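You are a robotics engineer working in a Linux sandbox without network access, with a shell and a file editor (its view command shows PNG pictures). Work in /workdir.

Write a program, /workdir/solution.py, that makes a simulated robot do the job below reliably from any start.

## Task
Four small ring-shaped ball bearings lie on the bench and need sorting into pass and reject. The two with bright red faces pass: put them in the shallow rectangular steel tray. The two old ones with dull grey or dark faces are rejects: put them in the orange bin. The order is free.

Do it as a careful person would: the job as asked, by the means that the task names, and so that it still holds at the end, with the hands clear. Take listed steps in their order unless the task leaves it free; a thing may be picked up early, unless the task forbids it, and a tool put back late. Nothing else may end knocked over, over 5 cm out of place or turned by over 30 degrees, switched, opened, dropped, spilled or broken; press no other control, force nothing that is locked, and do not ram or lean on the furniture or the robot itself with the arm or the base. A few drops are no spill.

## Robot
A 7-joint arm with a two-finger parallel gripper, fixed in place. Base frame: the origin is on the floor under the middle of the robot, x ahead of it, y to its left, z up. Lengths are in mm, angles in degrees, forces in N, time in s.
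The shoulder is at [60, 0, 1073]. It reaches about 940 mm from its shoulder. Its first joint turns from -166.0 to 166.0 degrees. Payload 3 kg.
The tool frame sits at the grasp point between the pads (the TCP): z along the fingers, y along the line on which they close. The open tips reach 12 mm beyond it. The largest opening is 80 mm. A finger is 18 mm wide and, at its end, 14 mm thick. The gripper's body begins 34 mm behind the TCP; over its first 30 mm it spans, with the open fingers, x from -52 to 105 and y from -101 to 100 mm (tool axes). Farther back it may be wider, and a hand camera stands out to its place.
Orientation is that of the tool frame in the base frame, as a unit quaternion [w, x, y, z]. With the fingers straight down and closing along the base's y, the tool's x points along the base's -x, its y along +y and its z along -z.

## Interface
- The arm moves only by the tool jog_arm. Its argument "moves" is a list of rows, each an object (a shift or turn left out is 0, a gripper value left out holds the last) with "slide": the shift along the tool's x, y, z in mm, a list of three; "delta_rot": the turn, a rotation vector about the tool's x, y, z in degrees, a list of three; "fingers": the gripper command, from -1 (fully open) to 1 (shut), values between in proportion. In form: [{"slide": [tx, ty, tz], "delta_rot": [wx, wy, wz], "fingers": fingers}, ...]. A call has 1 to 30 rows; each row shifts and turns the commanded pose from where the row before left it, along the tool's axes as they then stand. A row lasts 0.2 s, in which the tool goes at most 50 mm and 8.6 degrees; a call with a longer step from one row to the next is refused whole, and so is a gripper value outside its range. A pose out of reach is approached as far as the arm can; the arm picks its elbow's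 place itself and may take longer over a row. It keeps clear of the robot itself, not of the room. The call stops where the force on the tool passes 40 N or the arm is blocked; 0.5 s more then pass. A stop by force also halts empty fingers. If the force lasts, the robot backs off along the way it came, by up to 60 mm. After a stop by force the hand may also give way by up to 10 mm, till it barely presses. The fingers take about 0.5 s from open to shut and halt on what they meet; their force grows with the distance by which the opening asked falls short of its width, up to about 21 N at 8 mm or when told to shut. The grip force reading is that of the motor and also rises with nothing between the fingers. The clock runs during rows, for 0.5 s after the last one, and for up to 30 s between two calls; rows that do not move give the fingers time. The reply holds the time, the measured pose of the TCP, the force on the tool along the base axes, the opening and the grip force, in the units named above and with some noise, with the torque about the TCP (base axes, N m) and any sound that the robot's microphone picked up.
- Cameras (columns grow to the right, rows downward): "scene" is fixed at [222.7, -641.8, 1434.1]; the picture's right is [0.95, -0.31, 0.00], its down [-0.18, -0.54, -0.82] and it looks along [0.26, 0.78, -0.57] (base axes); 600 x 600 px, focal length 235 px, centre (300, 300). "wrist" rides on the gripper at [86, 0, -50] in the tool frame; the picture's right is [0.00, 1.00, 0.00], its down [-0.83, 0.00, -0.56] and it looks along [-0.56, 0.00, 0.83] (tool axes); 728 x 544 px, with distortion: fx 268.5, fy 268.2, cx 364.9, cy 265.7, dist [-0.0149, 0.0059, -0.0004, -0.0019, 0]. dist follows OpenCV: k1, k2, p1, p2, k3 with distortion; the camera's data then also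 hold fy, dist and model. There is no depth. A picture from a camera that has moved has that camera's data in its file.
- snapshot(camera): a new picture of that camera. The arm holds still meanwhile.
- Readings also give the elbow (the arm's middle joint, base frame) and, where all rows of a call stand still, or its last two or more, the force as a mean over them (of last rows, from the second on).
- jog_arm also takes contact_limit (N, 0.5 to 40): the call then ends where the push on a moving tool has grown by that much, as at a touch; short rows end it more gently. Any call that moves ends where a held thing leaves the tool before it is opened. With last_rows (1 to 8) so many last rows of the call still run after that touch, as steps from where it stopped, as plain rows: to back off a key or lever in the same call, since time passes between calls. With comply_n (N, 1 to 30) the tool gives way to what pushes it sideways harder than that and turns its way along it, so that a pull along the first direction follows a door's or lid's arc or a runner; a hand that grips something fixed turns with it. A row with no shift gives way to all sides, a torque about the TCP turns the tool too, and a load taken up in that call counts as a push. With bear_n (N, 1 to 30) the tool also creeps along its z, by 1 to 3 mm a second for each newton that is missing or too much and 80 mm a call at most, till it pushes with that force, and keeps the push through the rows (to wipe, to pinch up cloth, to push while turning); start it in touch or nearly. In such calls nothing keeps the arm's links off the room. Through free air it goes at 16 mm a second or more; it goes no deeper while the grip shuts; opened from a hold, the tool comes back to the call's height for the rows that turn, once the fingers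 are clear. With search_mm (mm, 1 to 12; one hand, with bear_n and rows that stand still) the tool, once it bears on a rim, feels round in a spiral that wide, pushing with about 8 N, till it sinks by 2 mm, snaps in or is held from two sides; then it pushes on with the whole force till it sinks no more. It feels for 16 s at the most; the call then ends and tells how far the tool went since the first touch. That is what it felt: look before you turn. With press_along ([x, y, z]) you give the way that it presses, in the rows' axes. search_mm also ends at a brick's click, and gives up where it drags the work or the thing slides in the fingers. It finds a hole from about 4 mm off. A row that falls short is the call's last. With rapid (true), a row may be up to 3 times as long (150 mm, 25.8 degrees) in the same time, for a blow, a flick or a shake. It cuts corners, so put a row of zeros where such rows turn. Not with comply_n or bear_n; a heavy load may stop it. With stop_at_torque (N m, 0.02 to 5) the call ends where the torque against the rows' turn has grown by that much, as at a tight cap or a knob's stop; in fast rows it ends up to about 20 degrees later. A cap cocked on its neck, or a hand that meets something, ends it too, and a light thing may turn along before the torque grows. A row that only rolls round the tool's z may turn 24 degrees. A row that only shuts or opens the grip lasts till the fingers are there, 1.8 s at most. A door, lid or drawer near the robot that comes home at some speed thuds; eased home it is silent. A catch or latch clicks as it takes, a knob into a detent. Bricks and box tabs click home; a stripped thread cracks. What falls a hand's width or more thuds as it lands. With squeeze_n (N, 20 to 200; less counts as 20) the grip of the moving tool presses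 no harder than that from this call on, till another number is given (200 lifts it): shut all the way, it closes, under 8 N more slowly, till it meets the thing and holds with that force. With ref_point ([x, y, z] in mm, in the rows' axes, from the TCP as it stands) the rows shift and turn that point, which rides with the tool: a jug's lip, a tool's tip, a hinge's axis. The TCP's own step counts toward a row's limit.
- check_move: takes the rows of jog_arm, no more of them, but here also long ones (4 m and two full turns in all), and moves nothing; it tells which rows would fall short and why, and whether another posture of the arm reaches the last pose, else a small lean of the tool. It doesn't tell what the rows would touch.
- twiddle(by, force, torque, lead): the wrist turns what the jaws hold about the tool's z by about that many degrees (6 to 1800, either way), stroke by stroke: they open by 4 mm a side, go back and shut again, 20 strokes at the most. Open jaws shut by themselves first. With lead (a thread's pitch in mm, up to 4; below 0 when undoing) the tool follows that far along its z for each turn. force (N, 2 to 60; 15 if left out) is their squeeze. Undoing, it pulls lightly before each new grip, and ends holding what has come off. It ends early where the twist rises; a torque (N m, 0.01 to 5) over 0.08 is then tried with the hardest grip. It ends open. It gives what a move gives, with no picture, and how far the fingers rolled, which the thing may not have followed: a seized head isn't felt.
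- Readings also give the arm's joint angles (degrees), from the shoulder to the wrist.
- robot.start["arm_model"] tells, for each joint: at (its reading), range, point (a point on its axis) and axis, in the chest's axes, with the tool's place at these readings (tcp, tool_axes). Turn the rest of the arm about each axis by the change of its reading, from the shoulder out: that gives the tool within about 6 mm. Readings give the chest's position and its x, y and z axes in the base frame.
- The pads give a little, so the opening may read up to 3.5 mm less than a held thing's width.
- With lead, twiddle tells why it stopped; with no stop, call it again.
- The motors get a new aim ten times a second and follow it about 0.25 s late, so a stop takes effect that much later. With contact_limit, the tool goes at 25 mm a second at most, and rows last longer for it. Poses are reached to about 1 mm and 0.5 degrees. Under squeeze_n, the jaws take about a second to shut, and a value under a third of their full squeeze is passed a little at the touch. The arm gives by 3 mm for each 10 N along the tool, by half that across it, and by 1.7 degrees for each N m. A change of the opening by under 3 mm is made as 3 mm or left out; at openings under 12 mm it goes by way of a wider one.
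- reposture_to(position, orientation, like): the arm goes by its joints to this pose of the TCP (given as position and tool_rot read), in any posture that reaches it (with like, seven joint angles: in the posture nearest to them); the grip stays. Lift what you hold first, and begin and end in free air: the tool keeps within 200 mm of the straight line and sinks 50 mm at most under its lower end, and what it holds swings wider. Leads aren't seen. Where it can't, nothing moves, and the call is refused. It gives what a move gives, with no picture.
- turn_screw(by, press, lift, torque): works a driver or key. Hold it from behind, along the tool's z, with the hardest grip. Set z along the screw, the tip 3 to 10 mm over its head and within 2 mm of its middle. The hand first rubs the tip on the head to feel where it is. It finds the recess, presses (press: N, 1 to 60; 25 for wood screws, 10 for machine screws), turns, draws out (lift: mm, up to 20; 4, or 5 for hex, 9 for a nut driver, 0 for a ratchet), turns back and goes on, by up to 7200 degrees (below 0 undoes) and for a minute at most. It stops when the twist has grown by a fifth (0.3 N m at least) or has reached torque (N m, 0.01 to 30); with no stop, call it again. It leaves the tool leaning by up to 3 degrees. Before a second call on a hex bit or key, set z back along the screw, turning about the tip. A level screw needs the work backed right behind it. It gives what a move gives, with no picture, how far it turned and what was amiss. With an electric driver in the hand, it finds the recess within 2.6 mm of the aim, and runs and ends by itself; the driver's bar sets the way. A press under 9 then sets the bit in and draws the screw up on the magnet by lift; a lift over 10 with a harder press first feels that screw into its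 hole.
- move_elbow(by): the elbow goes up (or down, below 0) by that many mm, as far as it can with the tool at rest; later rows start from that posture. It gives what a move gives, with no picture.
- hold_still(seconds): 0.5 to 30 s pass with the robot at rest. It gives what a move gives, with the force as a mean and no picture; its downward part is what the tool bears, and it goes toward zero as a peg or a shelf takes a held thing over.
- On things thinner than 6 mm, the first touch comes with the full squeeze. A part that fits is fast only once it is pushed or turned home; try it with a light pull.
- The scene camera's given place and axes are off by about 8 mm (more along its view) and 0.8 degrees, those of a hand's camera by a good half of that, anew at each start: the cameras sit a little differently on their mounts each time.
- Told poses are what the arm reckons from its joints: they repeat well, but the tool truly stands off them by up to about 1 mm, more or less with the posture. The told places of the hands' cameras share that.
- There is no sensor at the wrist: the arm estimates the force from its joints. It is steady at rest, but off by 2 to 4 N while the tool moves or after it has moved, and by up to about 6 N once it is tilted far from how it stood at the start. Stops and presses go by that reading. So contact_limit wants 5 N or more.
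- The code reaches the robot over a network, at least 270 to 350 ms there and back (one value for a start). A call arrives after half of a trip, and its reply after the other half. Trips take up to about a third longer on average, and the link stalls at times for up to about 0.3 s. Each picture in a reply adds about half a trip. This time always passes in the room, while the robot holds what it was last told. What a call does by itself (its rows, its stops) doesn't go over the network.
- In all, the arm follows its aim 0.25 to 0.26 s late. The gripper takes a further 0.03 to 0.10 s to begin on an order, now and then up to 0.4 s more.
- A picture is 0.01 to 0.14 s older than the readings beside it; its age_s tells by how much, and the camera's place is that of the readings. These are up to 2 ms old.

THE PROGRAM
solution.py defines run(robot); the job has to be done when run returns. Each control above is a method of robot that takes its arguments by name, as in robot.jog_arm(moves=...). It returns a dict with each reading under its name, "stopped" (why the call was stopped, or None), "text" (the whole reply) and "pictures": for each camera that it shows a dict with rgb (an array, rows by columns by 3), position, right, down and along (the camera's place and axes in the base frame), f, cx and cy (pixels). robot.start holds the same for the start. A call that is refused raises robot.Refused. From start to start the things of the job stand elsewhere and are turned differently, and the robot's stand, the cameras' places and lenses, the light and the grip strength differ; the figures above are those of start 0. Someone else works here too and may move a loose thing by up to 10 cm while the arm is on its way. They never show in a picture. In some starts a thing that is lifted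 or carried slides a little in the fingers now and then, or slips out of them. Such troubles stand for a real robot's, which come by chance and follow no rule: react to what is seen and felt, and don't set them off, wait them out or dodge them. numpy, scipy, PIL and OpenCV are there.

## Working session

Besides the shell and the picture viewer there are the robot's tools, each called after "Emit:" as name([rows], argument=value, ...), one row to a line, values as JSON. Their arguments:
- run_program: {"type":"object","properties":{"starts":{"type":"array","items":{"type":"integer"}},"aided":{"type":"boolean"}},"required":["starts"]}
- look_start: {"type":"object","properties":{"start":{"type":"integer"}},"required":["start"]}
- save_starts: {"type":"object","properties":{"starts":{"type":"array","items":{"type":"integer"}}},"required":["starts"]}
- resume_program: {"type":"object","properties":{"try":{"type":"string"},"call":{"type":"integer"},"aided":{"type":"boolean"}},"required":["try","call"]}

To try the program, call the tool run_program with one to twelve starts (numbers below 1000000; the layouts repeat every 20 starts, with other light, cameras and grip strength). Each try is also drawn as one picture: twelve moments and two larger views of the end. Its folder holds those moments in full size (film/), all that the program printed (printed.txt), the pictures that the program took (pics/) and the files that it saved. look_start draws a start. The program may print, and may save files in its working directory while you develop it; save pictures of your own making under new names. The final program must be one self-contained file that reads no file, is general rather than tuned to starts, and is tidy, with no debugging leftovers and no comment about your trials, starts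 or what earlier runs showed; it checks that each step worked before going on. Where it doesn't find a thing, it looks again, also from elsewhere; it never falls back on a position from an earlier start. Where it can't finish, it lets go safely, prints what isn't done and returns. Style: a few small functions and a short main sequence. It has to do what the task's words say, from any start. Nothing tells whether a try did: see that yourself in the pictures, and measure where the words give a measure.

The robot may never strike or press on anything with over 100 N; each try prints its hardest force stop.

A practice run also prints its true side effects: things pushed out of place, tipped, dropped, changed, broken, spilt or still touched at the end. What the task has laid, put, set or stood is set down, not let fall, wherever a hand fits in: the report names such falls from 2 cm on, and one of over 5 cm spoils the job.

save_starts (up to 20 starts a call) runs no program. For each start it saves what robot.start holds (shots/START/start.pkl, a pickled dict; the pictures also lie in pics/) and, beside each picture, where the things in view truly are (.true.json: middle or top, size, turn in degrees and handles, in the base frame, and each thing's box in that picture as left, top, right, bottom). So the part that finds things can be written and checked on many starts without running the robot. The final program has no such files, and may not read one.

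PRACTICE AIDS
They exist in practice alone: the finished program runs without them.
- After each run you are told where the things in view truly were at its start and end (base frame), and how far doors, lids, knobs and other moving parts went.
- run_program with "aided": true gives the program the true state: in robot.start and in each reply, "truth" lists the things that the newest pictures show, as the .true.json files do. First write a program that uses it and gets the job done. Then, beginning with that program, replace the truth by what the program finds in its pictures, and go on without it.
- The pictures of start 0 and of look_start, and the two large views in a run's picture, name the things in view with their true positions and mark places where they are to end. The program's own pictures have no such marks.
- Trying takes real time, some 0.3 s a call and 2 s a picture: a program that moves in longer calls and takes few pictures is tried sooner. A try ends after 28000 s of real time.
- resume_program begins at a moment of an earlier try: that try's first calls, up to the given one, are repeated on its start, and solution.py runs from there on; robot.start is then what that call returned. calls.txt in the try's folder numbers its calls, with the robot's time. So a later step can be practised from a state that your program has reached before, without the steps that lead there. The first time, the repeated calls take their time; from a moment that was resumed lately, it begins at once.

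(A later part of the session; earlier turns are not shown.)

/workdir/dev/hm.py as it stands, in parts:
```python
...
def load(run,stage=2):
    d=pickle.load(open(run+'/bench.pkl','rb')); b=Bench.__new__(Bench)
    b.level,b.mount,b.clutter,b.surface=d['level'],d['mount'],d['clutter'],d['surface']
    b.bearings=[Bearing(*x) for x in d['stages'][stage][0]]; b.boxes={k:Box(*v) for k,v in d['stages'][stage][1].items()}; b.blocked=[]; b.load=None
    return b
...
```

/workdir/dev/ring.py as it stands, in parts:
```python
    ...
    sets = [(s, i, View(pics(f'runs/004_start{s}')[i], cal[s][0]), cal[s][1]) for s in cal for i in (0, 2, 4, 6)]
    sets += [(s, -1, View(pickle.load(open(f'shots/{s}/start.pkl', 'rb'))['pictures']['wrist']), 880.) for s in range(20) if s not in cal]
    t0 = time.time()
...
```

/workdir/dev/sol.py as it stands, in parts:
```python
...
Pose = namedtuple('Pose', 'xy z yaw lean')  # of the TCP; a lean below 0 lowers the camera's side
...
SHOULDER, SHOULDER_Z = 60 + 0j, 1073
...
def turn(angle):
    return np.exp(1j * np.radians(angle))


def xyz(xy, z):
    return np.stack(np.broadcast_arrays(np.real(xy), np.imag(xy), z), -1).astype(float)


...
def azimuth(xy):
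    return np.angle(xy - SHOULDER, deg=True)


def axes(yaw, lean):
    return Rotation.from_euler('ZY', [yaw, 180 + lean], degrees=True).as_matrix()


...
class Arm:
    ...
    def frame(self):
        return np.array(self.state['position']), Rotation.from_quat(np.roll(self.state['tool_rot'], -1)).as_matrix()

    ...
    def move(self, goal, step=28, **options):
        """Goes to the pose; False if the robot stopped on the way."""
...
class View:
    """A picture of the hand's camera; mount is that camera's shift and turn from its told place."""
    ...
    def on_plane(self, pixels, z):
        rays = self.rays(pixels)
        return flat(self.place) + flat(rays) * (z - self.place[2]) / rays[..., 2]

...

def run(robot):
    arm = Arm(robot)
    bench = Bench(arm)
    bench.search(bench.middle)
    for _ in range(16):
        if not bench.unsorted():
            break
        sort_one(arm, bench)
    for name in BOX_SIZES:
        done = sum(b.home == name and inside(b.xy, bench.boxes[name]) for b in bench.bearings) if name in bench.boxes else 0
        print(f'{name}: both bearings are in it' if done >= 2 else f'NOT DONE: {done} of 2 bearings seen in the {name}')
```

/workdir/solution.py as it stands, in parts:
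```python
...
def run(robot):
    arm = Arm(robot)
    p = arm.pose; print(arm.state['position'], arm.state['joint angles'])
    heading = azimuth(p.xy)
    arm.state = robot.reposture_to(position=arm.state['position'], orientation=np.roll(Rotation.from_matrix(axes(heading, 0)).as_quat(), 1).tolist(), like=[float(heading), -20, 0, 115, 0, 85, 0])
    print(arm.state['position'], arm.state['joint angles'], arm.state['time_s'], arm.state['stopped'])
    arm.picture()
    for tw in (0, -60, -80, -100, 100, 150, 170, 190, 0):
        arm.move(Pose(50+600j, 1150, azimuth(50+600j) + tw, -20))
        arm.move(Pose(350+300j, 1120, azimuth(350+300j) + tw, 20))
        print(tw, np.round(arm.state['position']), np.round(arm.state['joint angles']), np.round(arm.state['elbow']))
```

```bash
cd /workdir && python - <<'E'
import pickle,glob,numpy as np
for s in range(20,40):
    d=pickle.load(open(f'shots/{s}/start.pkl','rb')); p=d['position']; z=complex(p[0]-60,p[1])
    print(s,round(abs(z)),round(np.angle(z,deg=True)),round(p[2]),np.round(d['joint angles']).astype(int),end=' | ' if s%2==0 else '\n')
s=open('/workdir/dev/sol.py').read()
s=s[:s.index('def run(robot):')]+'''
def run(robot):
    arm = Arm(robot)
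    def show(t): print(t, np.round(arm.state['position']), np.round(arm.state['joint angles']), np.round(arm.state['elbow']), arm.state['time_s'], [l[:150] for l in arm.state['text'].splitlines() if 'reach' in l or 'elbow went' in l])
    p = arm.pose
    arm.move(p._replace(yaw=azimuth(p.xy))); show('roll')
    arm.state = robot.move_elbow(by=300); show('elbow')
    arm.move(Pose(SHOULDER + 550 * turn(azimuth(p.xy)), p.z, azimuth(p.xy), 0)); show('out')
    arm.state = robot.move_elbow(by=300); show('elbow')
    for tw in (0, -80, -100, 170, 190, 0):
        arm.move(Pose(30+450j, 1150, azimuth(30+450j) + tw, -20)); show(tw)
        arm.move(Pose(350+300j, 1120, azimuth(350+300j) + tw, 20)); show(tw)
'''
open('/workdir/solution.py','w').write(s)
E
```

```text
20 538 82 1187 [ 79  -4   3 107   0  78  82] | 21 458 34 1195 [ 31 -19   3 120   1  78  33]
22 488 77 1190 [ 74 -13   2 116   0  78  76] | 23 539 72 1216 [ 72  -4   0 102   0  82  72]
24 479 30 1206 [ 29 -15   1 115   0  80  30] | 25 343 25 1243 [ 18 -38   5 129   3  89  21]
26 323 23 1183 [ 17 -43   5 141   3  82  20] | 27 435 92 1234 [ 65 -24  21 118   8  85  84]
28 419 119 1198 [ 59 -40  44 124  27  87  94] | 29 435 35 1267 [ 30 -22   4 112   2  89  34]
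30 543 77 1249 [76 -3  0 96  0 87 76] | 31 464 93 1189 [ 67 -19  23 120   7  78  87]
32 447 16 1210 [ 14 -21   2 120   1  80  16] | 33 450 113 1248 [102 -20   9 113   3  86 111]
34 436 119 1271 [ 44 -42  49 109  31 100  90] | 35 535 77 1198 [ 77  -5   0 106   0  79  77]
36 443 29 1201 [ 28 -21   2 122   0  80  29] | 37 524 84 1180 [ 78  -7   6 110   1  76  83]
38 378 43 1245 [ 37 -32   5 124   2  88  40] | 39 498 105 1181 [ 67 -14  34 115   8  77  99]
```

Emit:
run_program(starts=[34], aided=true)

```text
start 34: the program crashed; ended at 29 s after 18 calls; force stops 0; side effects: none; picture: runs/018_start34/film.png
truly, at the start (base frame, mm): red-sealed bearing middle [145.0, 605.0, 886.0], turned 73.0 degrees; steel parts tray middle [77.0, 762.0, 891.0], turned -21.0 degrees; red-sealed bearing middle [322.0, 458.0, 886.0], turned -110.0 degrees; old bearing middle [332.0, 588.0, 887.0], turned -81.0 degrees; orange parts bin middle [461.0, 473.0, 915.0], turned -56.0 degrees; old bearing middle [206.0, 570.0, 887.0], turned 129.0 degrees
truly, at the end (base frame, mm): red-sealed bearing middle [145.0, 605.0, 886.0], turned 73.0 degrees; steel parts tray middle [77.0, 762.0, 891.0], turned -21.0 degrees; red-sealed bearing middle [322.0, 458.0, 886.0], turned -110.0 degrees; old bearing middle [332.0, 588.0, 887.0], turned -81.0 degrees; orange parts bin middle [461.0, 473.0, 915.0], turned -56.0 degrees; old bearing middle [206.0, 570.0, 887.0], turned 129.0 degrees
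4.0 mm and 3.0 degrees)"]
0 [ -70.  478. 1205.] [ -6. -86.  48. 114.  76. 118. -50.] [-243.   95. 1150.] 12.9 ["out of reach, approached as far as the arm can: row 1 (row 1: the arm would meet the robot's body; short by 28.0 mm and 4.0 degrees)"]
-80 [  30.  450. 1150.] [ -2. -92.  56. 125.  58. 102.  31.] [-255.   79. 1110.] 16.5 []
-80 [  31.  450. 1150.] [ -2. -92.  56. 125.  58. 101.  31.] [-255.   79. 1110.] 17.6 ["out of reach, approached as far as the arm can: row 1 (row 1: the arm would meet the robot's body; short by 26.0 mm and 4.0 degrees)"]
-100 [  31.  451. 1149.] [ -4. -88.  58. 120.  53. 104.  51.] [-249.   90. 1130.] 19.1 []
-100 [  45.  450. 1149.] [ -6. -88.  57. 120.  54. 106.  51.] [-245.  102. 1129.] 20.2 ["out of reach, approached as far as the arm can: row 1 (row 1: the arm would meet the robot's body; short by 12.0 mm and 2.0 degrees)"]
170 [  43.  449. 1149.] [ -6. -95.  54. 125.  62. 106.  26.] [-249.  102. 1094.] 23.0 ["out of reach, approached as far as the arm can: row 1 (row 1: the arm would meet the robot's body; short by 0.0 mm and 7.0 degrees)"]
170 [  43.  449. 1149.] [ -6. -95.  54. 125.  62. 106.  26.] [-249.  102. 1094.] 24.1 ["out of reach, approached as far as the arm can: row 1 (row 1: the arm would meet the robot's body; short by 12.0 mm and 7.0 degrees)"]
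190 [  43.  449. 1149.] [ -6. -95.  54. 125.  62. 106.  26.] [-249.  102. 1094.] 26.2 ["out of reach, approached as far as the arm can: row 1 (row 1: the arm would meet the robot's body; short by 0.0 mm and 7.0 degrees)"]
190 [  35.  479. 1144.] [ -6. -82.  61. 116.  53. 102.  14.] [-238.  104. 1158.] 28.7 []
Traceback (most recent call last):
  File "solution.py", line 613, in run
    arm.move(Pose(30+450j, 1150, azimuth(30+450j) + tw, -20)); show(tw)
    ~~~~~~~~^^^^^^^^^^^^^^^^^^^^^^^^^^^^^^^^^^^^^^^^^^^^^^^^^
  File "solution.py", line 117, in move
    self.state = self.robot.jog_arm(moves=rows[first:first + 30], **options)
                 ~~~~~~~~~~~~~~~~~~^^^^^^^^^^^^^^^^^^^^^^^^^^^^^^^^^^^^^^^^^
Refused: row 1 steps farther than a row can; nothing moved
```

```bash
cd /workdir && head -6 runs/018_start34/printed.txt | cut -c1-260
```

```text
roll [-150.  381. 1271.] [ 51. -37.  47. 110.  26.  97. -24.] [ -79.  -75. 1359.] 4.1 []
elbow [-150.  382. 1271.] [ 51. -37.  47. 110.  26.  97. -24.] [ -79.  -74. 1359.] 5.3 ['out of reach, approached as far as the arm can: row 1']
out [-205.  482. 1272.] [ -0. -62.  60.  84.  61. 119. -38.] [-200.   72. 1257.] 8.0 []
elbow [-205.  482. 1272.] [  0. -62.  60.  84.  61. 119. -38.] [-200.   71. 1257.] 9.2 ['out of reach, approached as far as the arm can: row 1']
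0 [ -70.  478. 1205.] [ -6. -86.  48. 114.  76. 118. -50.] [-243.   95. 1150.] 11.8 ["out of reach, approached as far as the arm can: row 7 (row 7: the arm would meet the robot's body; short by 24.0 mm and 3.0 degrees)"]
0 [ -70.  478. 1205.] [ -6. -86.  48. 114.  76. 118. -50.] [-243.   95. 1150.] 12.9 ["out of reach, approached as far as the arm can: row 1 (row 1: the arm would meet the robot's body; short by 28.0 mm and 4.0 degrees)"]
```

View /workdir/runs/018_start34/film.png

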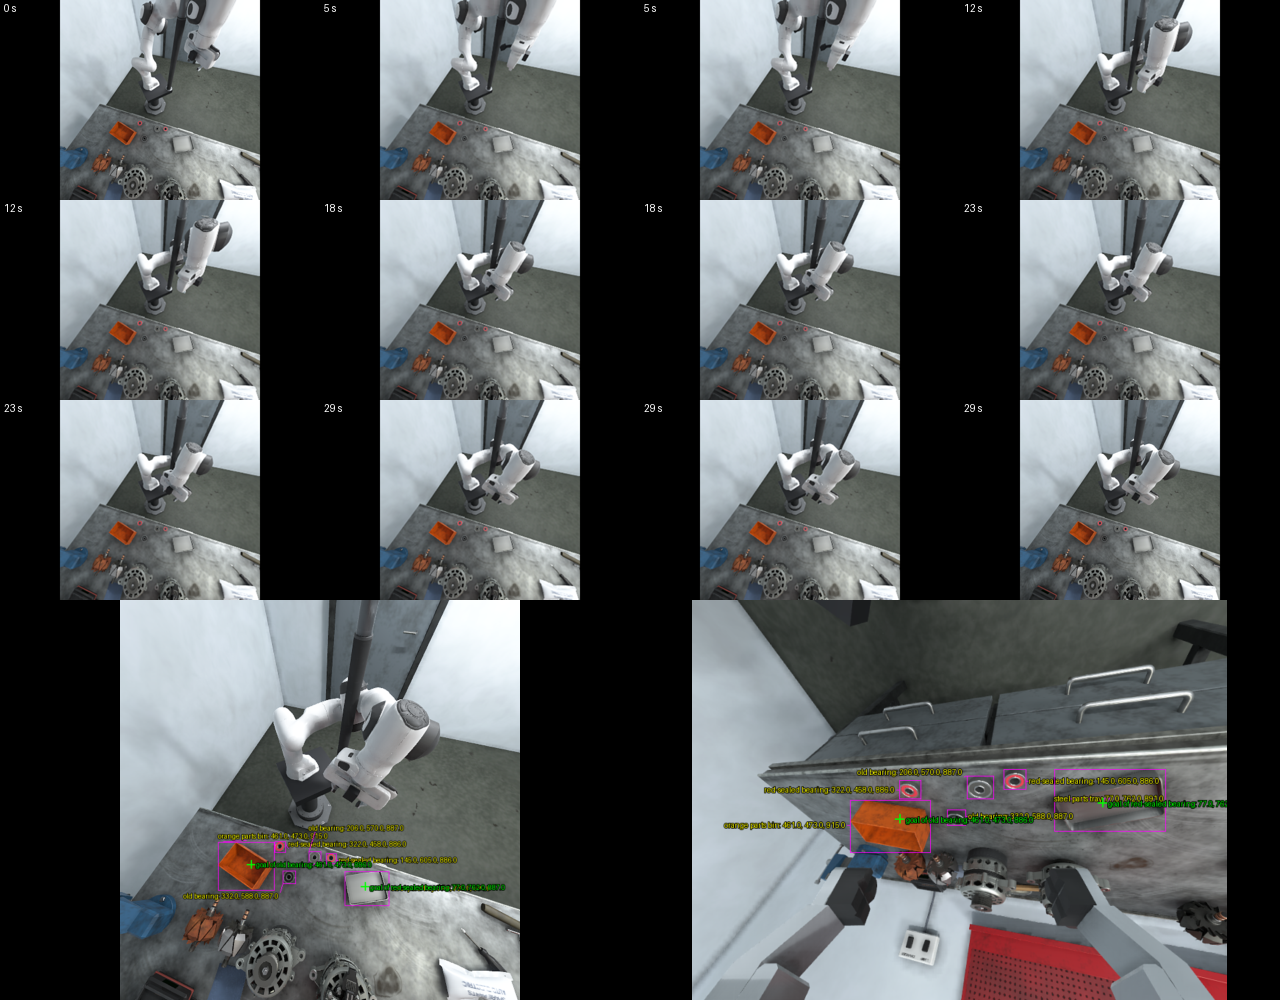

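```bash
cd /workdir && python - <<'E'
import pickle,cv2,numpy as np
ims=[]
for s in (0,6,9,13,27,28,31,33,34,39):
    d=pickle.load(open(f'shots/{s}/start.pkl','rb')); p=d['pictures']['scene']
    im=cv2.resize(p['rgb'],(300,300),interpolation=cv2.INTER_AREA); cv2.putText(im,str(s),(3,18),0,.6,(255,255,0),2)
    w=cv2.resize(d['pictures']['wrist']['rgb'],(300,224),interpolation=cv2.INTER_AREA)
    ims.append(np.vstack([im,w])); print(s,np.round(p['position']),d['elbow'],d['position'],d['chest position'])
cv2.imwrite('dev/v.png',np.vstack([np.hstack(ims[:5]),np.hstack(ims[5:])])[:,:,::-1])
E
```

```text
0 [ 223. -642. 1434.] [0.9, -31.1, 1392.9] [407.4, 225.7, 1180.1] [0.0, -0.1, 1073.1]
6 [ 400. -640. 1437.] [8.0, 7.0, 1395.1] [-107.3, 473.8, 1182.3] [0.3, 0.1, 1072.9]
9 [ 219.  646. 1590.] [24.0, -6.0, 1398.0] [-78.1, 461.5, 1234.8] [0.1, 0.2, 1072.9]
13 [ 395.  647. 1591.] [16.2, -36.1, 1395.2] [-37.8, 432.6, 1270.5] [-0.0, -0.0, 1072.9]
27 [ 222. -642. 1594.] [8.1, -41.1, 1393.0] [45.2, 435.0, 1233.9] [0.1, 0.1, 1073.1]
28 [ 219.  646. 1591.] [-70.2, -105.0, 1353.0] [-145.7, 365.6, 1197.8] [0.1, 0.1, 1072.9]
31 [ 396.  650. 1590.] [18.2, -17.2, 1396.0] [34.1, 463.5, 1188.6] [0.2, 0.1, 1072.9]
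33 [  50.  648. 1590.] [53.9, -32.2, 1398.1] [-118.5, 412.7, 1247.7] [0.2, -0.1, 1073.0]
34 [ 218.  646. 1591.] [-108.1, -73.0, 1343.2] [-150.6, 381.6, 1271.0] [0.0, 0.1, 1073.1]
39 [ 394.  646. 1432.] [11.9, 7.0, 1395.9] [-71.2, 480.0, 1180.7] [0.1, 0.1, 1073.0]
```

View /workdir/dev/v.png

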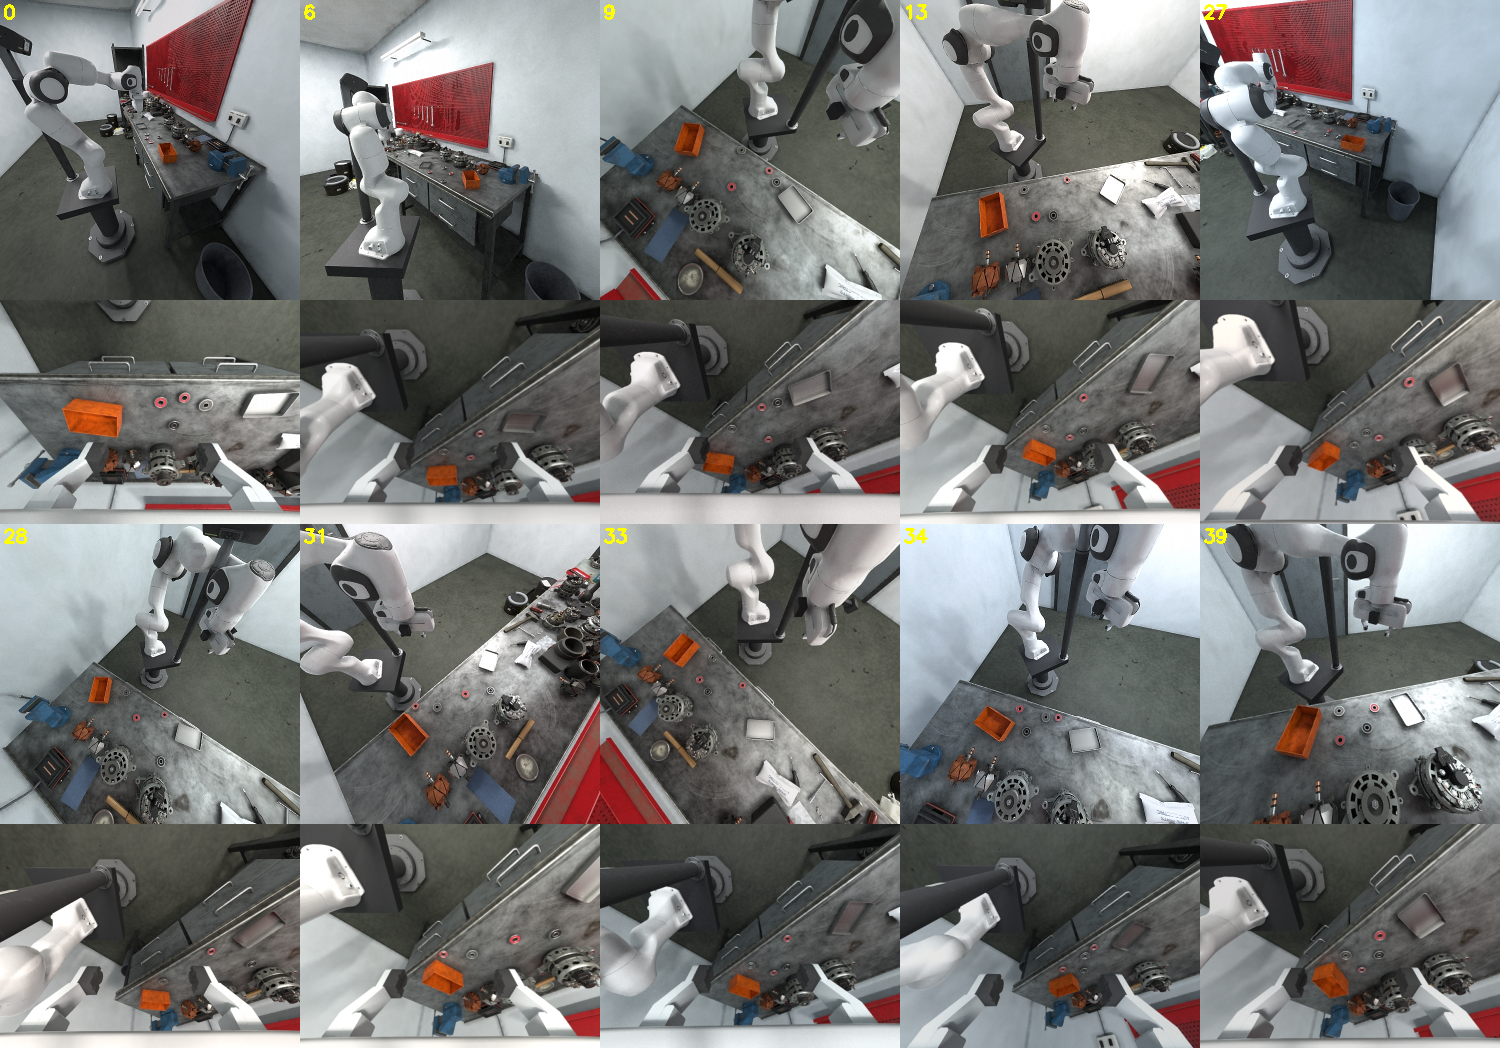

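```bash
cd /workdir && python - <<'E'
import pickle,cv2,numpy as np,sys
sys.path.insert(0,'dev')
from sol import *
for s,px in ((39,160+80j),(34,291+112j),(28,255+136j),(6,189+104j)):
    d=pickle.load(open(f'shots/{s}/start.pkl','rb')); v=View(d['pictures']['wrist'])
    print(s,np.round(v.on_plane(np.array([px]),740)))
ims=[]
for s in (0,28,26,22):
    d=pickle.load(open(f'shots/{s}/start.pkl','rb')); p=d['pictures']['scene']
    im=p['rgb'].copy(); R=np.c_[p['right'],p['down'],p['along']]
    for z in range(800,1800,100):
        q=(np.array([-90,180,z])-p['position'])@R; u=(int(p['cx']+p['f']*q[0]/q[2]),int(p['cy']+p['f']*q[1]/q[2]))
        cv2.circle(im,u,2,(0,255,0),-1); cv2.putText(im,str(z),u,0,.35,(255,255,0),1)
    ims.append(im[:400]); print(np.round(p['position']))
cv2.imwrite('dev/v.png',np.vstack([np.hstack(ims[:2]),np.hstack(ims[2:])])[:,:,::-1])
E
```

```text
39 [-162.+171.j]
34 [-190.+242.j]
28 [-156.+176.j]
6 [-167.+198.j]
[ 223. -642. 1434.]
[ 219.  646. 1591.]
[  52. -492. 1434.]
[ 399. -490. 1436.]
```

View /workdir/dev/v.png

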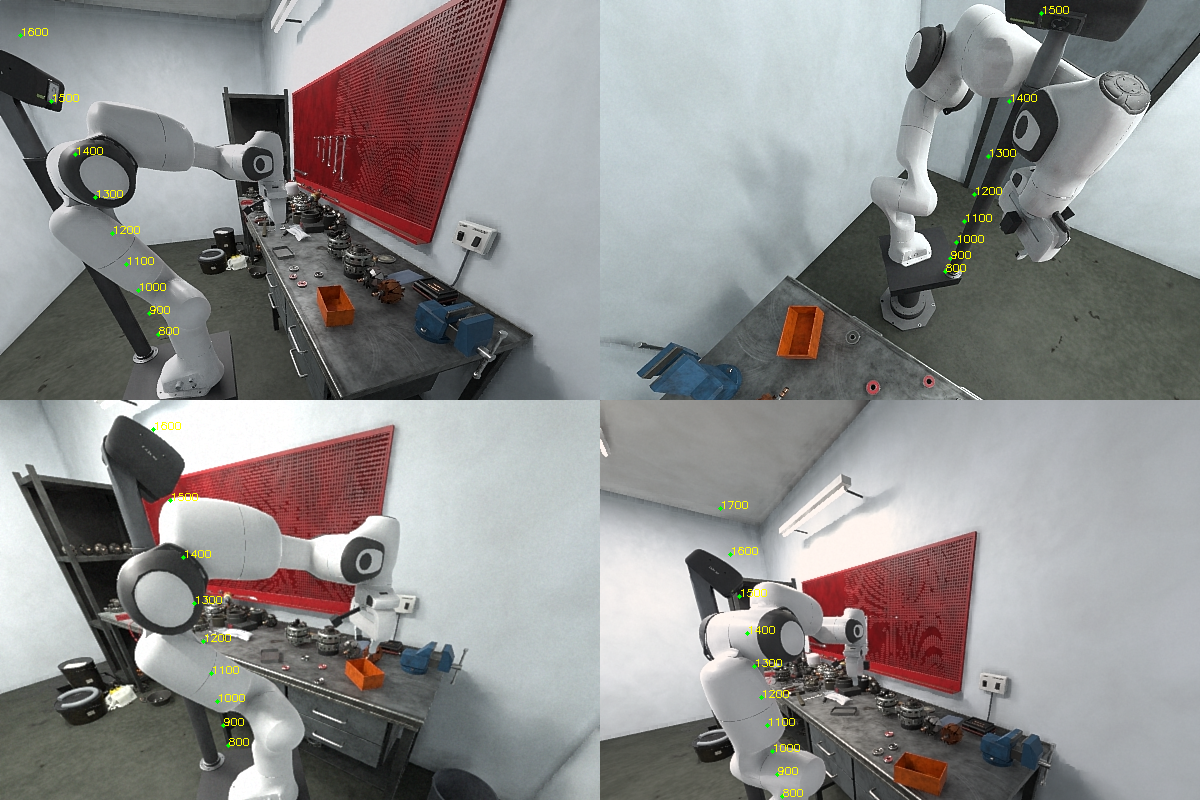

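```bash
cd /workdir && python - <<'E'
s=open('/workdir/dev/sol.py').read()
s=s[:s.index('def run(robot):')]+'''
def rows_for(arm, way):
    (position, R), rows = arm.frame, []
    for pose in way:
        next_position, next_R = xyz(pose.xy, pose.z), axes(pose.yaw, pose.lean)
        rows.append({'slide': (R.T @ (next_position - position)).tolist(), 'delta_rot': Rotation.from_matrix(R.T @ next_R).as_rotvec(degrees=True).tolist()})
        position, R = next_position, next_R
    return rows

def run(robot):
    arm = Arm(robot)
    def show(t): print(t, np.round(arm.state['position']), np.round(arm.state['joint angles']), np.round(arm.state['elbow']), arm.state['time_s'], [l[:150] for l in arm.state['text'].splitlines() if 'reach' in l or 'elbow went' in l])
    p = arm.pose
    goal = Pose(400+330j, p.z, 45, 0)
    for name, way in [('direct', [goal]), ('x', [p._replace(xy=p.xy+200), goal]), ('in', [p._replace(xy=p.xy+150-100j), goal]),
        ('down', [p._replace(z=p.z-150), goal])]:
        r = robot.check_move(moves=rows_for(arm, way))
        print(name, {k: v for k, v in r.items() if k != 'text'} if name == 'direct' else '', r['text'][:300])
    for like in (None, [45, -20, 0, 115, 0, 85, 0]):
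      for xy, z, yaw in ((400+330j, p.z, 45), (450+0j, p.z, 0), (100+450j, p.z, 0), (300+0j, 1400, 0)):
        try:
            kw = {'like': like} if like else {}
            arm.state = robot.reposture_to(position=xyz(xy, z).tolist(), orientation=np.roll(Rotation.from_matrix(axes(yaw, 0)).as_quat(), 1).tolist(), **kw)
            show(('ok', xy, like)); return
        except robot.Refused as e:
            print(xy, like is not None, e)
'''
open('/workdir/solution.py','w').write(s)
E
```

```text
(no output)
```

Emit:
run_program(starts=[34,28], aided=true)

```text
start 34: the program ran to its end; ended at 5 s after 12 calls; force stops 0; side effects: none; picture: runs/019_start34/film.png
truly, at the start (base frame, mm): red-sealed bearing middle [145.0, 605.0, 886.0], turned 73.0 degrees; steel parts tray middle [77.0, 762.0, 891.0], turned -21.0 degrees; red-sealed bearing middle [322.0, 458.0, 886.0], turned -110.0 degrees; old bearing middle [332.0, 588.0, 887.0], turned -81.0 degrees; orange parts bin middle [461.0, 473.0, 915.0], turned -56.0 degrees; old bearing middle [206.0, 570.0, 887.0], turned 129.0 degrees
truly, at the end (base frame, mm): red-sealed bearing middle [145.0, 605.0, 886.0], turned 73.0 degrees; steel parts tray middle [77.0, 762.0, 891.0], turned -21.0 degrees; red-sealed bearing middle [322.0, 458.0, 886.0], turned -110.0 degrees; old bearing middle [332.0, 588.0, 887.0], turned -81.0 degrees; orange parts bin middle [461.0, 473.0, 915.0], turned -56.0 degrees; old bearing middle [206.0, 570.0, 887.0], turned 129.0 degrees
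direct {'stopped': None, 'would fall short': "row 1 (row 1: the arm would meet the robot's body; short by 495.0 mm and 41.0 degrees; another posture of the arm reaches the last pose)", 'truth': [{'name': 'red-sealed bearing', 'centre': [145.0, 605.0, 886.0], 'size': [40.0, 40.0, 13.0], 'yaw': 73.0, 'tilt': 0, 'foot_top_z': [880.0, 893.0]}, {'name': 'steel parts tray', 'centre': [77.0, 762.0, 891.0], 'size': [150.0, 100.0, 22.0], 'yaw': -21.0, 'tilt': 0, 'foot_top_z': [880.0, 902.0]}, {'name': 'red-sealed bearing', 'centre': [322.0, 458.0, 886.0], 'size': [46.0, 46.0, 13.0], 'yaw': -110.0, 'tilt': 0, 'foot_top_z': [880.0, 893.0]}, {'name': 'old bearing', 'centre': [332.0, 588.0, 887.0], 'size': [47.0, 47.0, 14.0], 'yaw': -81.0, 'tilt': 0, 'foot_top_z': [880.0, 894.0]}, {'name': 'orange parts bin', 'centre': [461.0, 473.0, 915.0], 'size': [170.0, 100.0, 70.0], 'yaw': -56.0, 'tilt': 0, 'foot_top_z': [880.0, 950.0]}, {'name': 'old bearing', 'centre': [206.0, 570.0, 887.0], 'size': [51.0, 51.0, 14.0], 'yaw': 129.0, 'tilt': 0, 'foot_top_z': [880.0, 894.0]}], 'pictures': {}} would fall short: row 1 (row 1: the arm would meet the robot's body; short by 495.0 mm and 41.0 degrees; another posture of the arm reaches the last pose)
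x  would fall short: row 1, 2 (row 1: the arm would meet the robot's body; short by 139.0 mm and 0.0 degrees; another posture of the arm reaches the last pose)
in  would fall short: row 1, 2 (row 1: the arm would meet the robot's body; short by 124.0 mm and 0.0 degrees; another posture of the arm reaches the last pose)
down  would fall short: row 2 (row 2: the arm would meet the robot's body; short by 489.0 mm and 39.0 degrees; another posture of the arm reaches the last pose)
(400+330j) False it found no way there; nothing moved
(450+0j) False it found no way there; nothing moved
(100+450j) False it found no way there; nothing moved
(300+0j) False it found no way there; nothing moved
(400+330j) True it found no way there; nothing moved
(450+0j) True it found no way there; nothing moved
(100+450j) True it found no way there; nothing moved
(300+0j) True it found no way there; nothing moved

start 28: the program ran to its end; ended at 4 s after 12 calls; force stops 0; side effects: none; picture: runs/019_start28/film.png
truly, at the start (base frame, mm): red-sealed bearing middle [111.0, 643.0, 886.0], turned 122.0 degrees; steel parts tray middle [0.0, 788.0, 891.0], turned -33.0 degrees; red-sealed bearing middle [292.0, 622.0, 886.0], turned 111.0 degrees; old bearing middle [194.0, 871.0, 887.0], turned 50.0 degrees; orange parts bin middle [503.0, 398.0, 915.0], turned 78.0 degrees; old bearing middle [339.0, 445.0, 887.0], turned -39.0 degrees
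truly, at the end (base frame, mm): red-sealed bearing middle [111.0, 643.0, 886.0], turned 122.0 degrees; steel parts tray middle [0.0, 788.0, 891.0], turned -33.0 degrees; red-sealed bearing middle [292.0, 622.0, 886.0], turned 111.0 degrees; old bearing middle [194.0, 871.0, 887.0], turned 50.0 degrees; orange parts bin middle [503.0, 398.0, 915.0], turned 78.0 degrees; old bearing middle [339.0, 445.0, 887.0], turned -39.0 degrees
direct {'stopped': None, 'would fall short': "row 1 (row 1: the arm would meet the robot's body; short by 472.0 mm and 39.0 degrees; another posture of the arm reaches the last pose)", 'truth': [{'name': 'red-sealed bearing', 'centre': [111.0, 643.0, 886.0], 'size': [40.0, 40.0, 13.0], 'yaw': 122.0, 'tilt': 0, 'foot_top_z': [880.0, 893.0]}, {'name': 'steel parts tray', 'centre': [0.0, 788.0, 891.0], 'size': [150.0, 100.0, 22.0], 'yaw': -33.0, 'tilt': 0, 'foot_top_z': [880.0, 902.0]}, {'name': 'red-sealed bearing', 'centre': [292.0, 622.0, 886.0], 'size': [46.0, 46.0, 13.0], 'yaw': 111.0, 'tilt': 0, 'foot_top_z': [880.0, 893.0]}, {'name': 'old bearing', 'centre': [194.0, 871.0, 887.0], 'size': [47.0, 47.0, 14.0], 'yaw': 50.0, 'tilt': 0, 'foot_top_z': [880.0, 894.0]}, {'name': 'orange parts bin', 'centre': [503.0, 398.0, 915.0], 'size': [170.0, 100.0, 70.0], 'yaw': 78.0, 'tilt': 0, 'foot_top_z': [880.0, 950.0]}, {'name': 'old bearing', 'centre': [339.0, 445.0, 887.0], 'size': [51.0, 51.0, 14.0], 'yaw': -39.0, 'tilt': 0, 'foot_top_z': [880.0, 894.0]}], 'pictures': {}} would fall short: row 1 (row 1: the arm would meet the robot's body; short by 472.0 mm and 39.0 degrees; another posture of the arm reaches the last pose)
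x  would fall short: row 1, 2 (row 1: the arm would meet the robot's body; short by 130.0 mm and 0.0 degrees; another posture of the arm reaches the last pose)
in  would fall short: row 1, 2 (row 1: the arm would meet the robot's body; short by 31.0 mm and 0.0 degrees; another posture of the arm reaches the last pose)
down  would fall short: row 2 (row 2: the arm would meet the robot's body; short by 471.0 mm and 38.0 degrees; another posture of the arm reaches the last pose)
(400+330j) False it found no way there; nothing moved
(450+0j) False it found no way there; nothing moved
(100+450j) False it found no way there; nothing moved
(300+0j) False it found no way there; nothing moved
(400+330j) True it found no way there; nothing moved
(450+0j) True it found no way there; nothing moved
(100+450j) True it found no way there; nothing moved
(300+0j) True it found no way there; nothing moved
```

Emit:
save_starts(starts=[40,41,42,43,44,45,46,47,48,49,50,51,52,53,54,55,56,57,58,59])

```text
shots/40: start.pkl, pics/000_scene.true.json, pics/000_wrist.true.json
shots/41: start.pkl, pics/000_scene.true.json, pics/000_wrist.true.json
shots/42: start.pkl, pics/000_scene.true.json, pics/000_wrist.true.json
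shots/43: start.pkl, pics/000_scene.true.json, pics/000_wrist.true.json
shots/44: start.pkl, pics/000_scene.true.json, pics/000_wrist.true.json
shots/45: start.pkl, pics/000_scene.true.json, pics/000_wrist.true.json
shots/46: start.pkl, pics/000_scene.true.json, pics/000_wrist.true.json
shots/47: start.pkl, pics/000_scene.true.json, pics/000_wrist.true.json
shots/48: start.pkl, pics/000_scene.true.json, pics/000_wrist.true.json
shots/49: start.pkl, pics/000_scene.true.json, pics/000_wrist.true.json
shots/50: start.pkl, pics/000_scene.true.json, pics/000_wrist.true.json
shots/51: start.pkl, pics/000_scene.true.json, pics/000_wrist.true.json
shots/52: start.pkl, pics/000_scene.true.json, pics/000_wrist.true.json
shots/53: start.pkl, pics/000_scene.true.json, pics/000_wrist.true.json
shots/54: start.pkl, pics/000_scene.true.json, pics/000_wrist.true.json
shots/55: start.pkl, pics/000_scene.true.json, pics/000_wrist.true.json
shots/56: start.pkl, pics/000_scene.true.json, pics/000_wrist.true.json
shots/57: start.pkl, pics/000_scene.true.json, pics/000_wrist.true.json
shots/58: start.pkl, pics/000_scene.true.json, pics/000_wrist.true.json
shots/59: start.pkl, pics/000_scene.true.json, pics/000_wrist.true.json
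```

Emit:
save_starts(starts=[60,61,62,63,64,65,66,67,68,69,70,71,72,73,74,75,76,77,78,79])

```text
shots/60: start.pkl, pics/000_scene.true.json, pics/000_wrist.true.json
shots/61: start.pkl, pics/000_scene.true.json, pics/000_wrist.true.json
shots/62: start.pkl, pics/000_scene.true.json, pics/000_wrist.true.json
shots/63: start.pkl, pics/000_scene.true.json, pics/000_wrist.true.json
shots/64: start.pkl, pics/000_scene.true.json, pics/000_wrist.true.json
shots/65: start.pkl, pics/000_scene.true.json, pics/000_wrist.true.json
shots/66: start.pkl, pics/000_scene.true.json, pics/000_wrist.true.json
shots/67: start.pkl, pics/000_scene.true.json, pics/000_wrist.true.json
shots/68: start.pkl, pics/000_scene.true.json, pics/000_wrist.true.json
shots/69: start.pkl, pics/000_scene.true.json, pics/000_wrist.true.json
shots/70: start.pkl, pics/000_scene.true.json, pics/000_wrist.true.json
shots/71: start.pkl, pics/000_scene.true.json, pics/000_wrist.true.json
shots/72: start.pkl, pics/000_scene.true.json, pics/000_wrist.true.json
shots/73: start.pkl, pics/000_scene.true.json, pics/000_wrist.true.json
shots/74: start.pkl, pics/000_scene.true.json, pics/000_wrist.true.json
shots/75: start.pkl, pics/000_scene.true.json, pics/000_wrist.true.json
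shots/76: start.pkl, pics/000_scene.true.json, pics/000_wrist.true.json
shots/77: start.pkl, pics/000_scene.true.json, pics/000_wrist.true.json
shots/78: start.pkl, pics/000_scene.true.json, pics/000_wrist.true.json
shots/79: start.pkl, pics/000_scene.true.json, pics/000_wrist.true.json
```

Emit:
save_starts(starts=[80,81,82,83,84,85,86,87,88,89,90,91,92,93,94,95,96,97,98,99])

```text
shots/80: start.pkl, pics/000_scene.true.json, pics/000_wrist.true.json
shots/81: start.pkl, pics/000_scene.true.json, pics/000_wrist.true.json
shots/82: start.pkl, pics/000_scene.true.json, pics/000_wrist.true.json
shots/83: start.pkl, pics/000_scene.true.json, pics/000_wrist.true.json
shots/84: start.pkl, pics/000_scene.true.json, pics/000_wrist.true.json
shots/85: start.pkl, pics/000_scene.true.json, pics/000_wrist.true.json
shots/86: start.pkl, pics/000_scene.true.json, pics/000_wrist.true.json
shots/87: start.pkl, pics/000_scene.true.json, pics/000_wrist.true.json
shots/88: start.pkl, pics/000_scene.true.json, pics/000_wrist.true.json
shots/89: start.pkl, pics/000_scene.true.json, pics/000_wrist.true.json
shots/90: start.pkl, pics/000_scene.true.json, pics/000_wrist.true.json
shots/91: start.pkl, pics/000_scene.true.json, pics/000_wrist.true.json
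shots/92: start.pkl, pics/000_scene.true.json, pics/000_wrist.true.json
shots/93: start.pkl, pics/000_scene.true.json, pics/000_wrist.true.json
shots/94: start.pkl, pics/000_scene.true.json, pics/000_wrist.true.json
shots/95: start.pkl, pics/000_scene.true.json, pics/000_wrist.true.json
shots/96: start.pkl, pics/000_scene.true.json, pics/000_wrist.true.json
shots/97: start.pkl, pics/000_scene.true.json, pics/000_wrist.true.json
shots/98: start.pkl, pics/000_scene.true.json, pics/000_wrist.true.json
shots/99: start.pkl, pics/000_scene.true.json, pics/000_wrist.true.json
```

Emit:
save_starts(starts=[100,101,102,103,104,105,106,107,108,109,110,111,112,113,114,115,116,117,118,119])

```text
shots/100: start.pkl, pics/000_scene.true.json, pics/000_wrist.true.json
shots/101: start.pkl, pics/000_scene.true.json, pics/000_wrist.true.json
shots/102: start.pkl, pics/000_scene.true.json, pics/000_wrist.true.json
shots/103: start.pkl, pics/000_scene.true.json, pics/000_wrist.true.json
shots/104: start.pkl, pics/000_scene.true.json, pics/000_wrist.true.json
shots/105: start.pkl, pics/000_scene.true.json, pics/000_wrist.true.json
shots/106: start.pkl, pics/000_scene.true.json, pics/000_wrist.true.json
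shots/107: start.pkl, pics/000_scene.true.json, pics/000_wrist.true.json
shots/108: start.pkl, pics/000_scene.true.json, pics/000_wrist.true.json
shots/109: start.pkl, pics/000_scene.true.json, pics/000_wrist.true.json
shots/110: start.pkl, pics/000_scene.true.json, pics/000_wrist.true.json
shots/111: start.pkl, pics/000_scene.true.json, pics/000_wrist.true.json
shots/112: start.pkl, pics/000_scene.true.json, pics/000_wrist.true.json
shots/113: start.pkl, pics/000_scene.true.json, pics/000_wrist.true.json
shots/114: start.pkl, pics/000_scene.true.json, pics/000_wrist.true.json
shots/115: start.pkl, pics/000_scene.true.json, pics/000_wrist.true.json
shots/116: start.pkl, pics/000_scene.true.json, pics/000_wrist.true.json
shots/117: start.pkl, pics/000_scene.true.json, pics/000_wrist.true.json
shots/118: start.pkl, pics/000_scene.true.json, pics/000_wrist.true.json
shots/119: start.pkl, pics/000_scene.true.json, pics/000_wrist.true.json
```

```bash
cd /workdir && python - <<'E'
import pickle,glob,numpy as np
L=[]
for s in range(120):
    d=pickle.load(open(f'shots/{s}/start.pkl','rb')); p=d['position']; z=complex(p[0]-60,p[1])
    L.append((np.angle(z,deg=True),s,abs(z),p,d))
L.sort(key=lambda l:l[0])
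for a,s,r,p,d in L[:4]+[l for l in L if l[0]>100]: print(s,round(r),round(a),np.round(p),np.round(d['joint angles']).astype(int),np.round(d['elbow']))
print(min(l[2] for l in L),max(l[2] for l in L),min(l[3][2] for l in L),max(l[3][2] for l in L))
E
```

```text
92 361 -19 [ 403. -115. 1192.] [-13 -36  -4 135  -2  81 -16] [ -58.   22. 1377.]
112 320 -11 [ 375.  -60. 1165.] [ -4 -44  -5 144  -4  80  -7] [-102.    4. 1357.]
40 318 -9 [ 374.  -50. 1191.] [ -3 -44  -4 140  -3  84  -6] [-102.    3. 1357.]
116 468 -9 [ 522.  -69. 1182.] [ -6 -17  -2 120   0  76  -8] [ 4.700e+01 -1.000e+00  1.399e+03]
91 488 101 [ -35.  479. 1166.] [ 47 -20  47 119  15  76  89] [ -24.   -2. 1389.]
53 449 102 [ -33.  439. 1177.] [ 73 -22  25 124  10  77  94] [  12.  -39. 1394.]
13 444 103 [ -38.  433. 1270.] [ 74 -22  23 110   8  90  95] [  16.  -36. 1395.]
75 475 104 [ -52.  462. 1219.] [ 75 -17  24 114   7  82  98] [  22.  -12. 1397.]
103 423 104 [ -41.  411. 1225.] [ 74 -27  24 121  11  84  94] [   7.  -66. 1388.]
39 498 105 [ -71.  480. 1181.] [ 67 -14  34 115   8  77  99] [  12.    7. 1396.]
101 423 106 [ -53.  407. 1240.] [ 72 -28  26 118  12  87  95] [   2.  -66. 1387.]
117 540 106 [ -93.  518. 1241.] [ 26 -14  72  97  14  87  96] [ -22.   47. 1386.]
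9 482 107 [ -78.  462. 1235.] [ 78 -16  25 110   7  84 101] [  24.   -6. 1398.]
70 455 107 [ -71.  435. 1244.] [ 77 -21  24 113   8  86  99] [  17.  -33. 1395.]
114 499 107 [ -88.  477. 1220.] [ 76 -13  28 109   6  82 102] [  23.   10. 1397.]
67 500 108 [ -91.  476. 1208.] [ 73 -13  30 111   7  81 102] [  19.    9. 1397.]
108 508 108 [-101.  482. 1210.] [ 81 -11  25 109   5  81 105] [  28.   19. 1397.]
102 396 109 [ -67.  375. 1206.] [ 93 -30  12 128   6  82 103] [  47.  -91. 1386.]
82 480 109 [ -98.  453. 1187.] [ 80 -17  26 118   8  78 103] [  21.  -13. 1397.]
6 502 109 [-107.  474. 1182.] [ 67 -14  38 114   9  77 102] [   8.    7. 1395.]
58 502 110 [-112.  472. 1199.] [ 72 -13  34 112   8  80 104] [  14.    8. 1396.]
109 503 111 [-117.  470. 1194.] [ 70 -14  36 112   8  79 104] [  11.    7. 1396.]
81 550 111 [-142.  512. 1255.] [ 24 -11  80  93  10  89 104] [ -14.   56. 1386.]
41 508 112 [-126.  472. 1214.] [ 83 -11  26 108   5  81 108] [  26.   17. 1397.]
61 512 113 [-142.  471. 1209.] [ 82 -10  28 108   5  81 109] [  23.   20. 1397.]
33 450 113 [-118.  413. 1248.] [102 -20   9 113   3  86 111] [  54.  -32. 1398.]
78 506 113 [-141.  464. 1239.] [ 83 -11  27 105   5  85 109] [  24.   16. 1397.]
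77 508 115 [-156.  460. 1216.] [ 91 -11  22 108   4  81 112] [  29.   17. 1398.]
48 509 115 [-156.  461. 1188.] [101 -10  13 112   2  77 113] [  37.   21. 1398.]
34 436 119 [-151.  382. 1271.] [ 44 -42  49 109  31 100  90] [-108.  -73. 1343.]
28 419 119 [-146.  366. 1198.] [ 59 -40  44 124  27  87  94] [ -70. -105. 1353.]
51 439 121 [-168.  375. 1271.] [ 46 -42  50 109  31  99  93] [-103.  -78. 1345.]
318.0390227629308 549.8516254409002 1162.1 1271.0
```

```bash
cd /workdir && python - <<'E'
import pickle,numpy as np
A=np.zeros((3,3));b=np.zeros(3)
for s,u in ((0,(145,355)),(28,(355,277)),(26,(211,362))):
    p=pickle.load(open(f'shots/{s}/start.pkl','rb'))['pictures']['scene']; R=np.c_[p['right'],p['down'],p['along']]
    r=R@np.array([(u[0]-p['cx'])/p['f'],(u[1]-p['cy'])/p['f'],1]); r/=np.linalg.norm(r)
    M=np.eye(3)-np.outer(r,r); A+=M; b+=M@p['position']
    print(np.array(p['position'])+r*(740-p['position'][2])/r[2])
print(np.linalg.solve(A,b))
s=open('/workdir/dev/sol.py').read()
s=s[:s.index('def run(robot):')]+'''
def rows_for(arm, way):
    (position, R), rows = arm.frame, []
    for pose in way:
        next_position, next_R = xyz(pose.xy, pose.z), axes(pose.yaw, pose.lean)
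        rows.append({'slide': (R.T @ (next_position - position)).tolist(), 'delta_rot': Rotation.from_matrix(R.T @ next_R).as_rotvec(degrees=True).tolist()})
        position, R = next_position, next_R
    return rows

def run(robot):
    import re
    arm = Arm(robot)
    p = arm.pose
    def test(way):
        r = robot.check_move(moves=rows_for(arm, way)).get('would fall short')
        return 'ok' if not r else re.sub(r'.*?\\(row (\\d+): (.*?); short by ([\\d.]+).*', lambda m: m[1] + ':' + m[2][-8:] + m[3], r)
    for z in (1150, 1270):
      for yaw in (0, 60, 180):
        for x in (-300, -380):
            way = [Pose(p.xy, z, yaw / 2, 0), Pose(p.xy, z, yaw, 0), Pose(x + 330j, z, yaw, 0), Pose(x + 150j, z, yaw, 0), Pose(x - 50j, z, yaw, 0), Pose(-200 - 200j, z, yaw, 0), Pose(0 - 320j, z, yaw, 0), Pose(250 - 300j, z, yaw, 0), Pose(450, z, yaw, 0)]
            print(z, yaw, x, test(way))
'''
open('/workdir/solution.py','w').write(s)
E
```

```text
[-151.10449177  143.62508432  740.        ]
[-149.3103756   183.51819706  740.        ]
[-162.26225717  169.501559    740.        ]
[-162.10941569  174.02633479  722.57860807]
```

Emit:
run_program(starts=[34], aided=true)

```text
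start 34: the program ran to its end; ended at 5 s after 12 calls; force stops 0; side effects: none; picture: runs/024_start34/film.png
truly, at the start (base frame, mm): red-sealed bearing middle [145.0, 605.0, 886.0], turned 73.0 degrees; steel parts tray middle [77.0, 762.0, 891.0], turned -21.0 degrees; red-sealed bearing middle [322.0, 458.0, 886.0], turned -110.0 degrees; old bearing middle [332.0, 588.0, 887.0], turned -81.0 degrees; orange parts bin middle [461.0, 473.0, 915.0], turned -56.0 degrees; old bearing middle [206.0, 570.0, 887.0], turned 129.0 degrees
truly, at the end (base frame, mm): red-sealed bearing middle [145.0, 605.0, 886.0], turned 73.0 degrees; steel parts tray middle [77.0, 762.0, 891.0], turned -21.0 degrees; red-sealed bearing middle [322.0, 458.0, 886.0], turned -110.0 degrees; old bearing middle [332.0, 588.0, 887.0], turned -81.0 degrees; orange parts bin middle [461.0, 473.0, 915.0], turned -56.0 degrees; old bearing middle [206.0, 570.0, 887.0], turned 129.0 degrees
1150 0 -300 5:houlder)27.0
1150 0 -380 5:houlder)62.0
1150 60 -300 7:houlder)75.0
1150 60 -380 7:houlder)75.0
1150 180 -300 4:t's body45.0
1150 180 -380 8:houlder)220.0
1270 0 -300 6:houlder)34.0
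1270 0 -380 6:houlder)47.0
1270 60 -300 8:houlder)168.0
1270 60 -380 8:houlder)168.0
1270 180 -300 4:t's body45.0
1270 180 -380 9:houlder)327.0
```

```bash
cd /workdir && python - <<'E'
s=open('/workdir/solution.py').read()
s=s[:s.index('    for z in (1150')]+'''
    rng = np.random.default_rng(0)
    out = open('out.txt', 'w')
    for k in range(150):
        z = rng.choice([1270, 1350, 1420]); y1 = rng.choice([30, 60, 90]); y2 = rng.choice([0, 45, 90, 135])
        c = rng.choice([-250 + 0j, -250 - 50j, -200 - 100j]); d = rng.choice([0j, -100j, 50j, -200j]); e = rng.choice([250 + 0j, 200 + 200j, 250 - 150j])
        way = [Pose(-320 + 330j, p.z, y1, 0), Pose(-320 + 130j, p.z, y1, 0), Pose(c, z, y1, 0), Pose(d, z, y2, 0), Pose(e, z, y2, 0), Pose(400 + 330j, 1250, 45, 0)]
        print(z, y1, y2, c, d, e, test(way), file=out)
    out.close()
'''
open('/workdir/solution.py','w').write(s)
E
```

```text
(no output)
```

Emit:
run_program(starts=[34,28], aided=true)

```text
start 34: the program ran to its end; ended at 56 s after 150 calls; force stops 0; side effects: none; picture: runs/025_start34/film.png
truly, at the start (base frame, mm): red-sealed bearing middle [145.0, 605.0, 886.0], turned 73.0 degrees; steel parts tray middle [77.0, 762.0, 891.0], turned -21.0 degrees; red-sealed bearing middle [322.0, 458.0, 886.0], turned -110.0 degrees; old bearing middle [332.0, 588.0, 887.0], turned -81.0 degrees; orange parts bin middle [461.0, 473.0, 915.0], turned -56.0 degrees; old bearing middle [206.0, 570.0, 887.0], turned 129.0 degrees
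truly, at the end (base frame, mm): red-sealed bearing middle [145.0, 605.0, 886.0], turned 73.0 degrees; steel parts tray middle [77.0, 762.0, 891.0], turned -21.0 degrees; red-sealed bearing middle [322.0, 458.0, 886.0], turned -110.0 degrees; old bearing middle [332.0, 588.0, 887.0], turned -81.0 degrees; orange parts bin middle [461.0, 473.0, 915.0], turned -56.0 degrees; old bearing middle [206.0, 570.0, 887.0], turned 129.0 degrees

start 28: the program ran to its end; ended at 47 s after 150 calls; force stops 0; side effects: none; picture: runs/025_start28/film.png
truly, at the start (base frame, mm): red-sealed bearing middle [111.0, 643.0, 886.0], turned 122.0 degrees; steel parts tray middle [0.0, 788.0, 891.0], turned -33.0 degrees; red-sealed bearing middle [292.0, 622.0, 886.0], turned 111.0 degrees; old bearing middle [194.0, 871.0, 887.0], turned 50.0 degrees; orange parts bin middle [503.0, 398.0, 915.0], turned 78.0 degrees; old bearing middle [339.0, 445.0, 887.0], turned -39.0 degrees
truly, at the end (base frame, mm): red-sealed bearing middle [111.0, 643.0, 886.0], turned 122.0 degrees; steel parts tray middle [0.0, 788.0, 891.0], turned -33.0 degrees; red-sealed bearing middle [292.0, 622.0, 886.0], turned 111.0 degrees; old bearing middle [194.0, 871.0, 887.0], turned 50.0 degrees; orange parts bin middle [503.0, 398.0, 915.0], turned 78.0 degrees; old bearing middle [339.0, 445.0, 887.0], turned -39.0 degrees
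```

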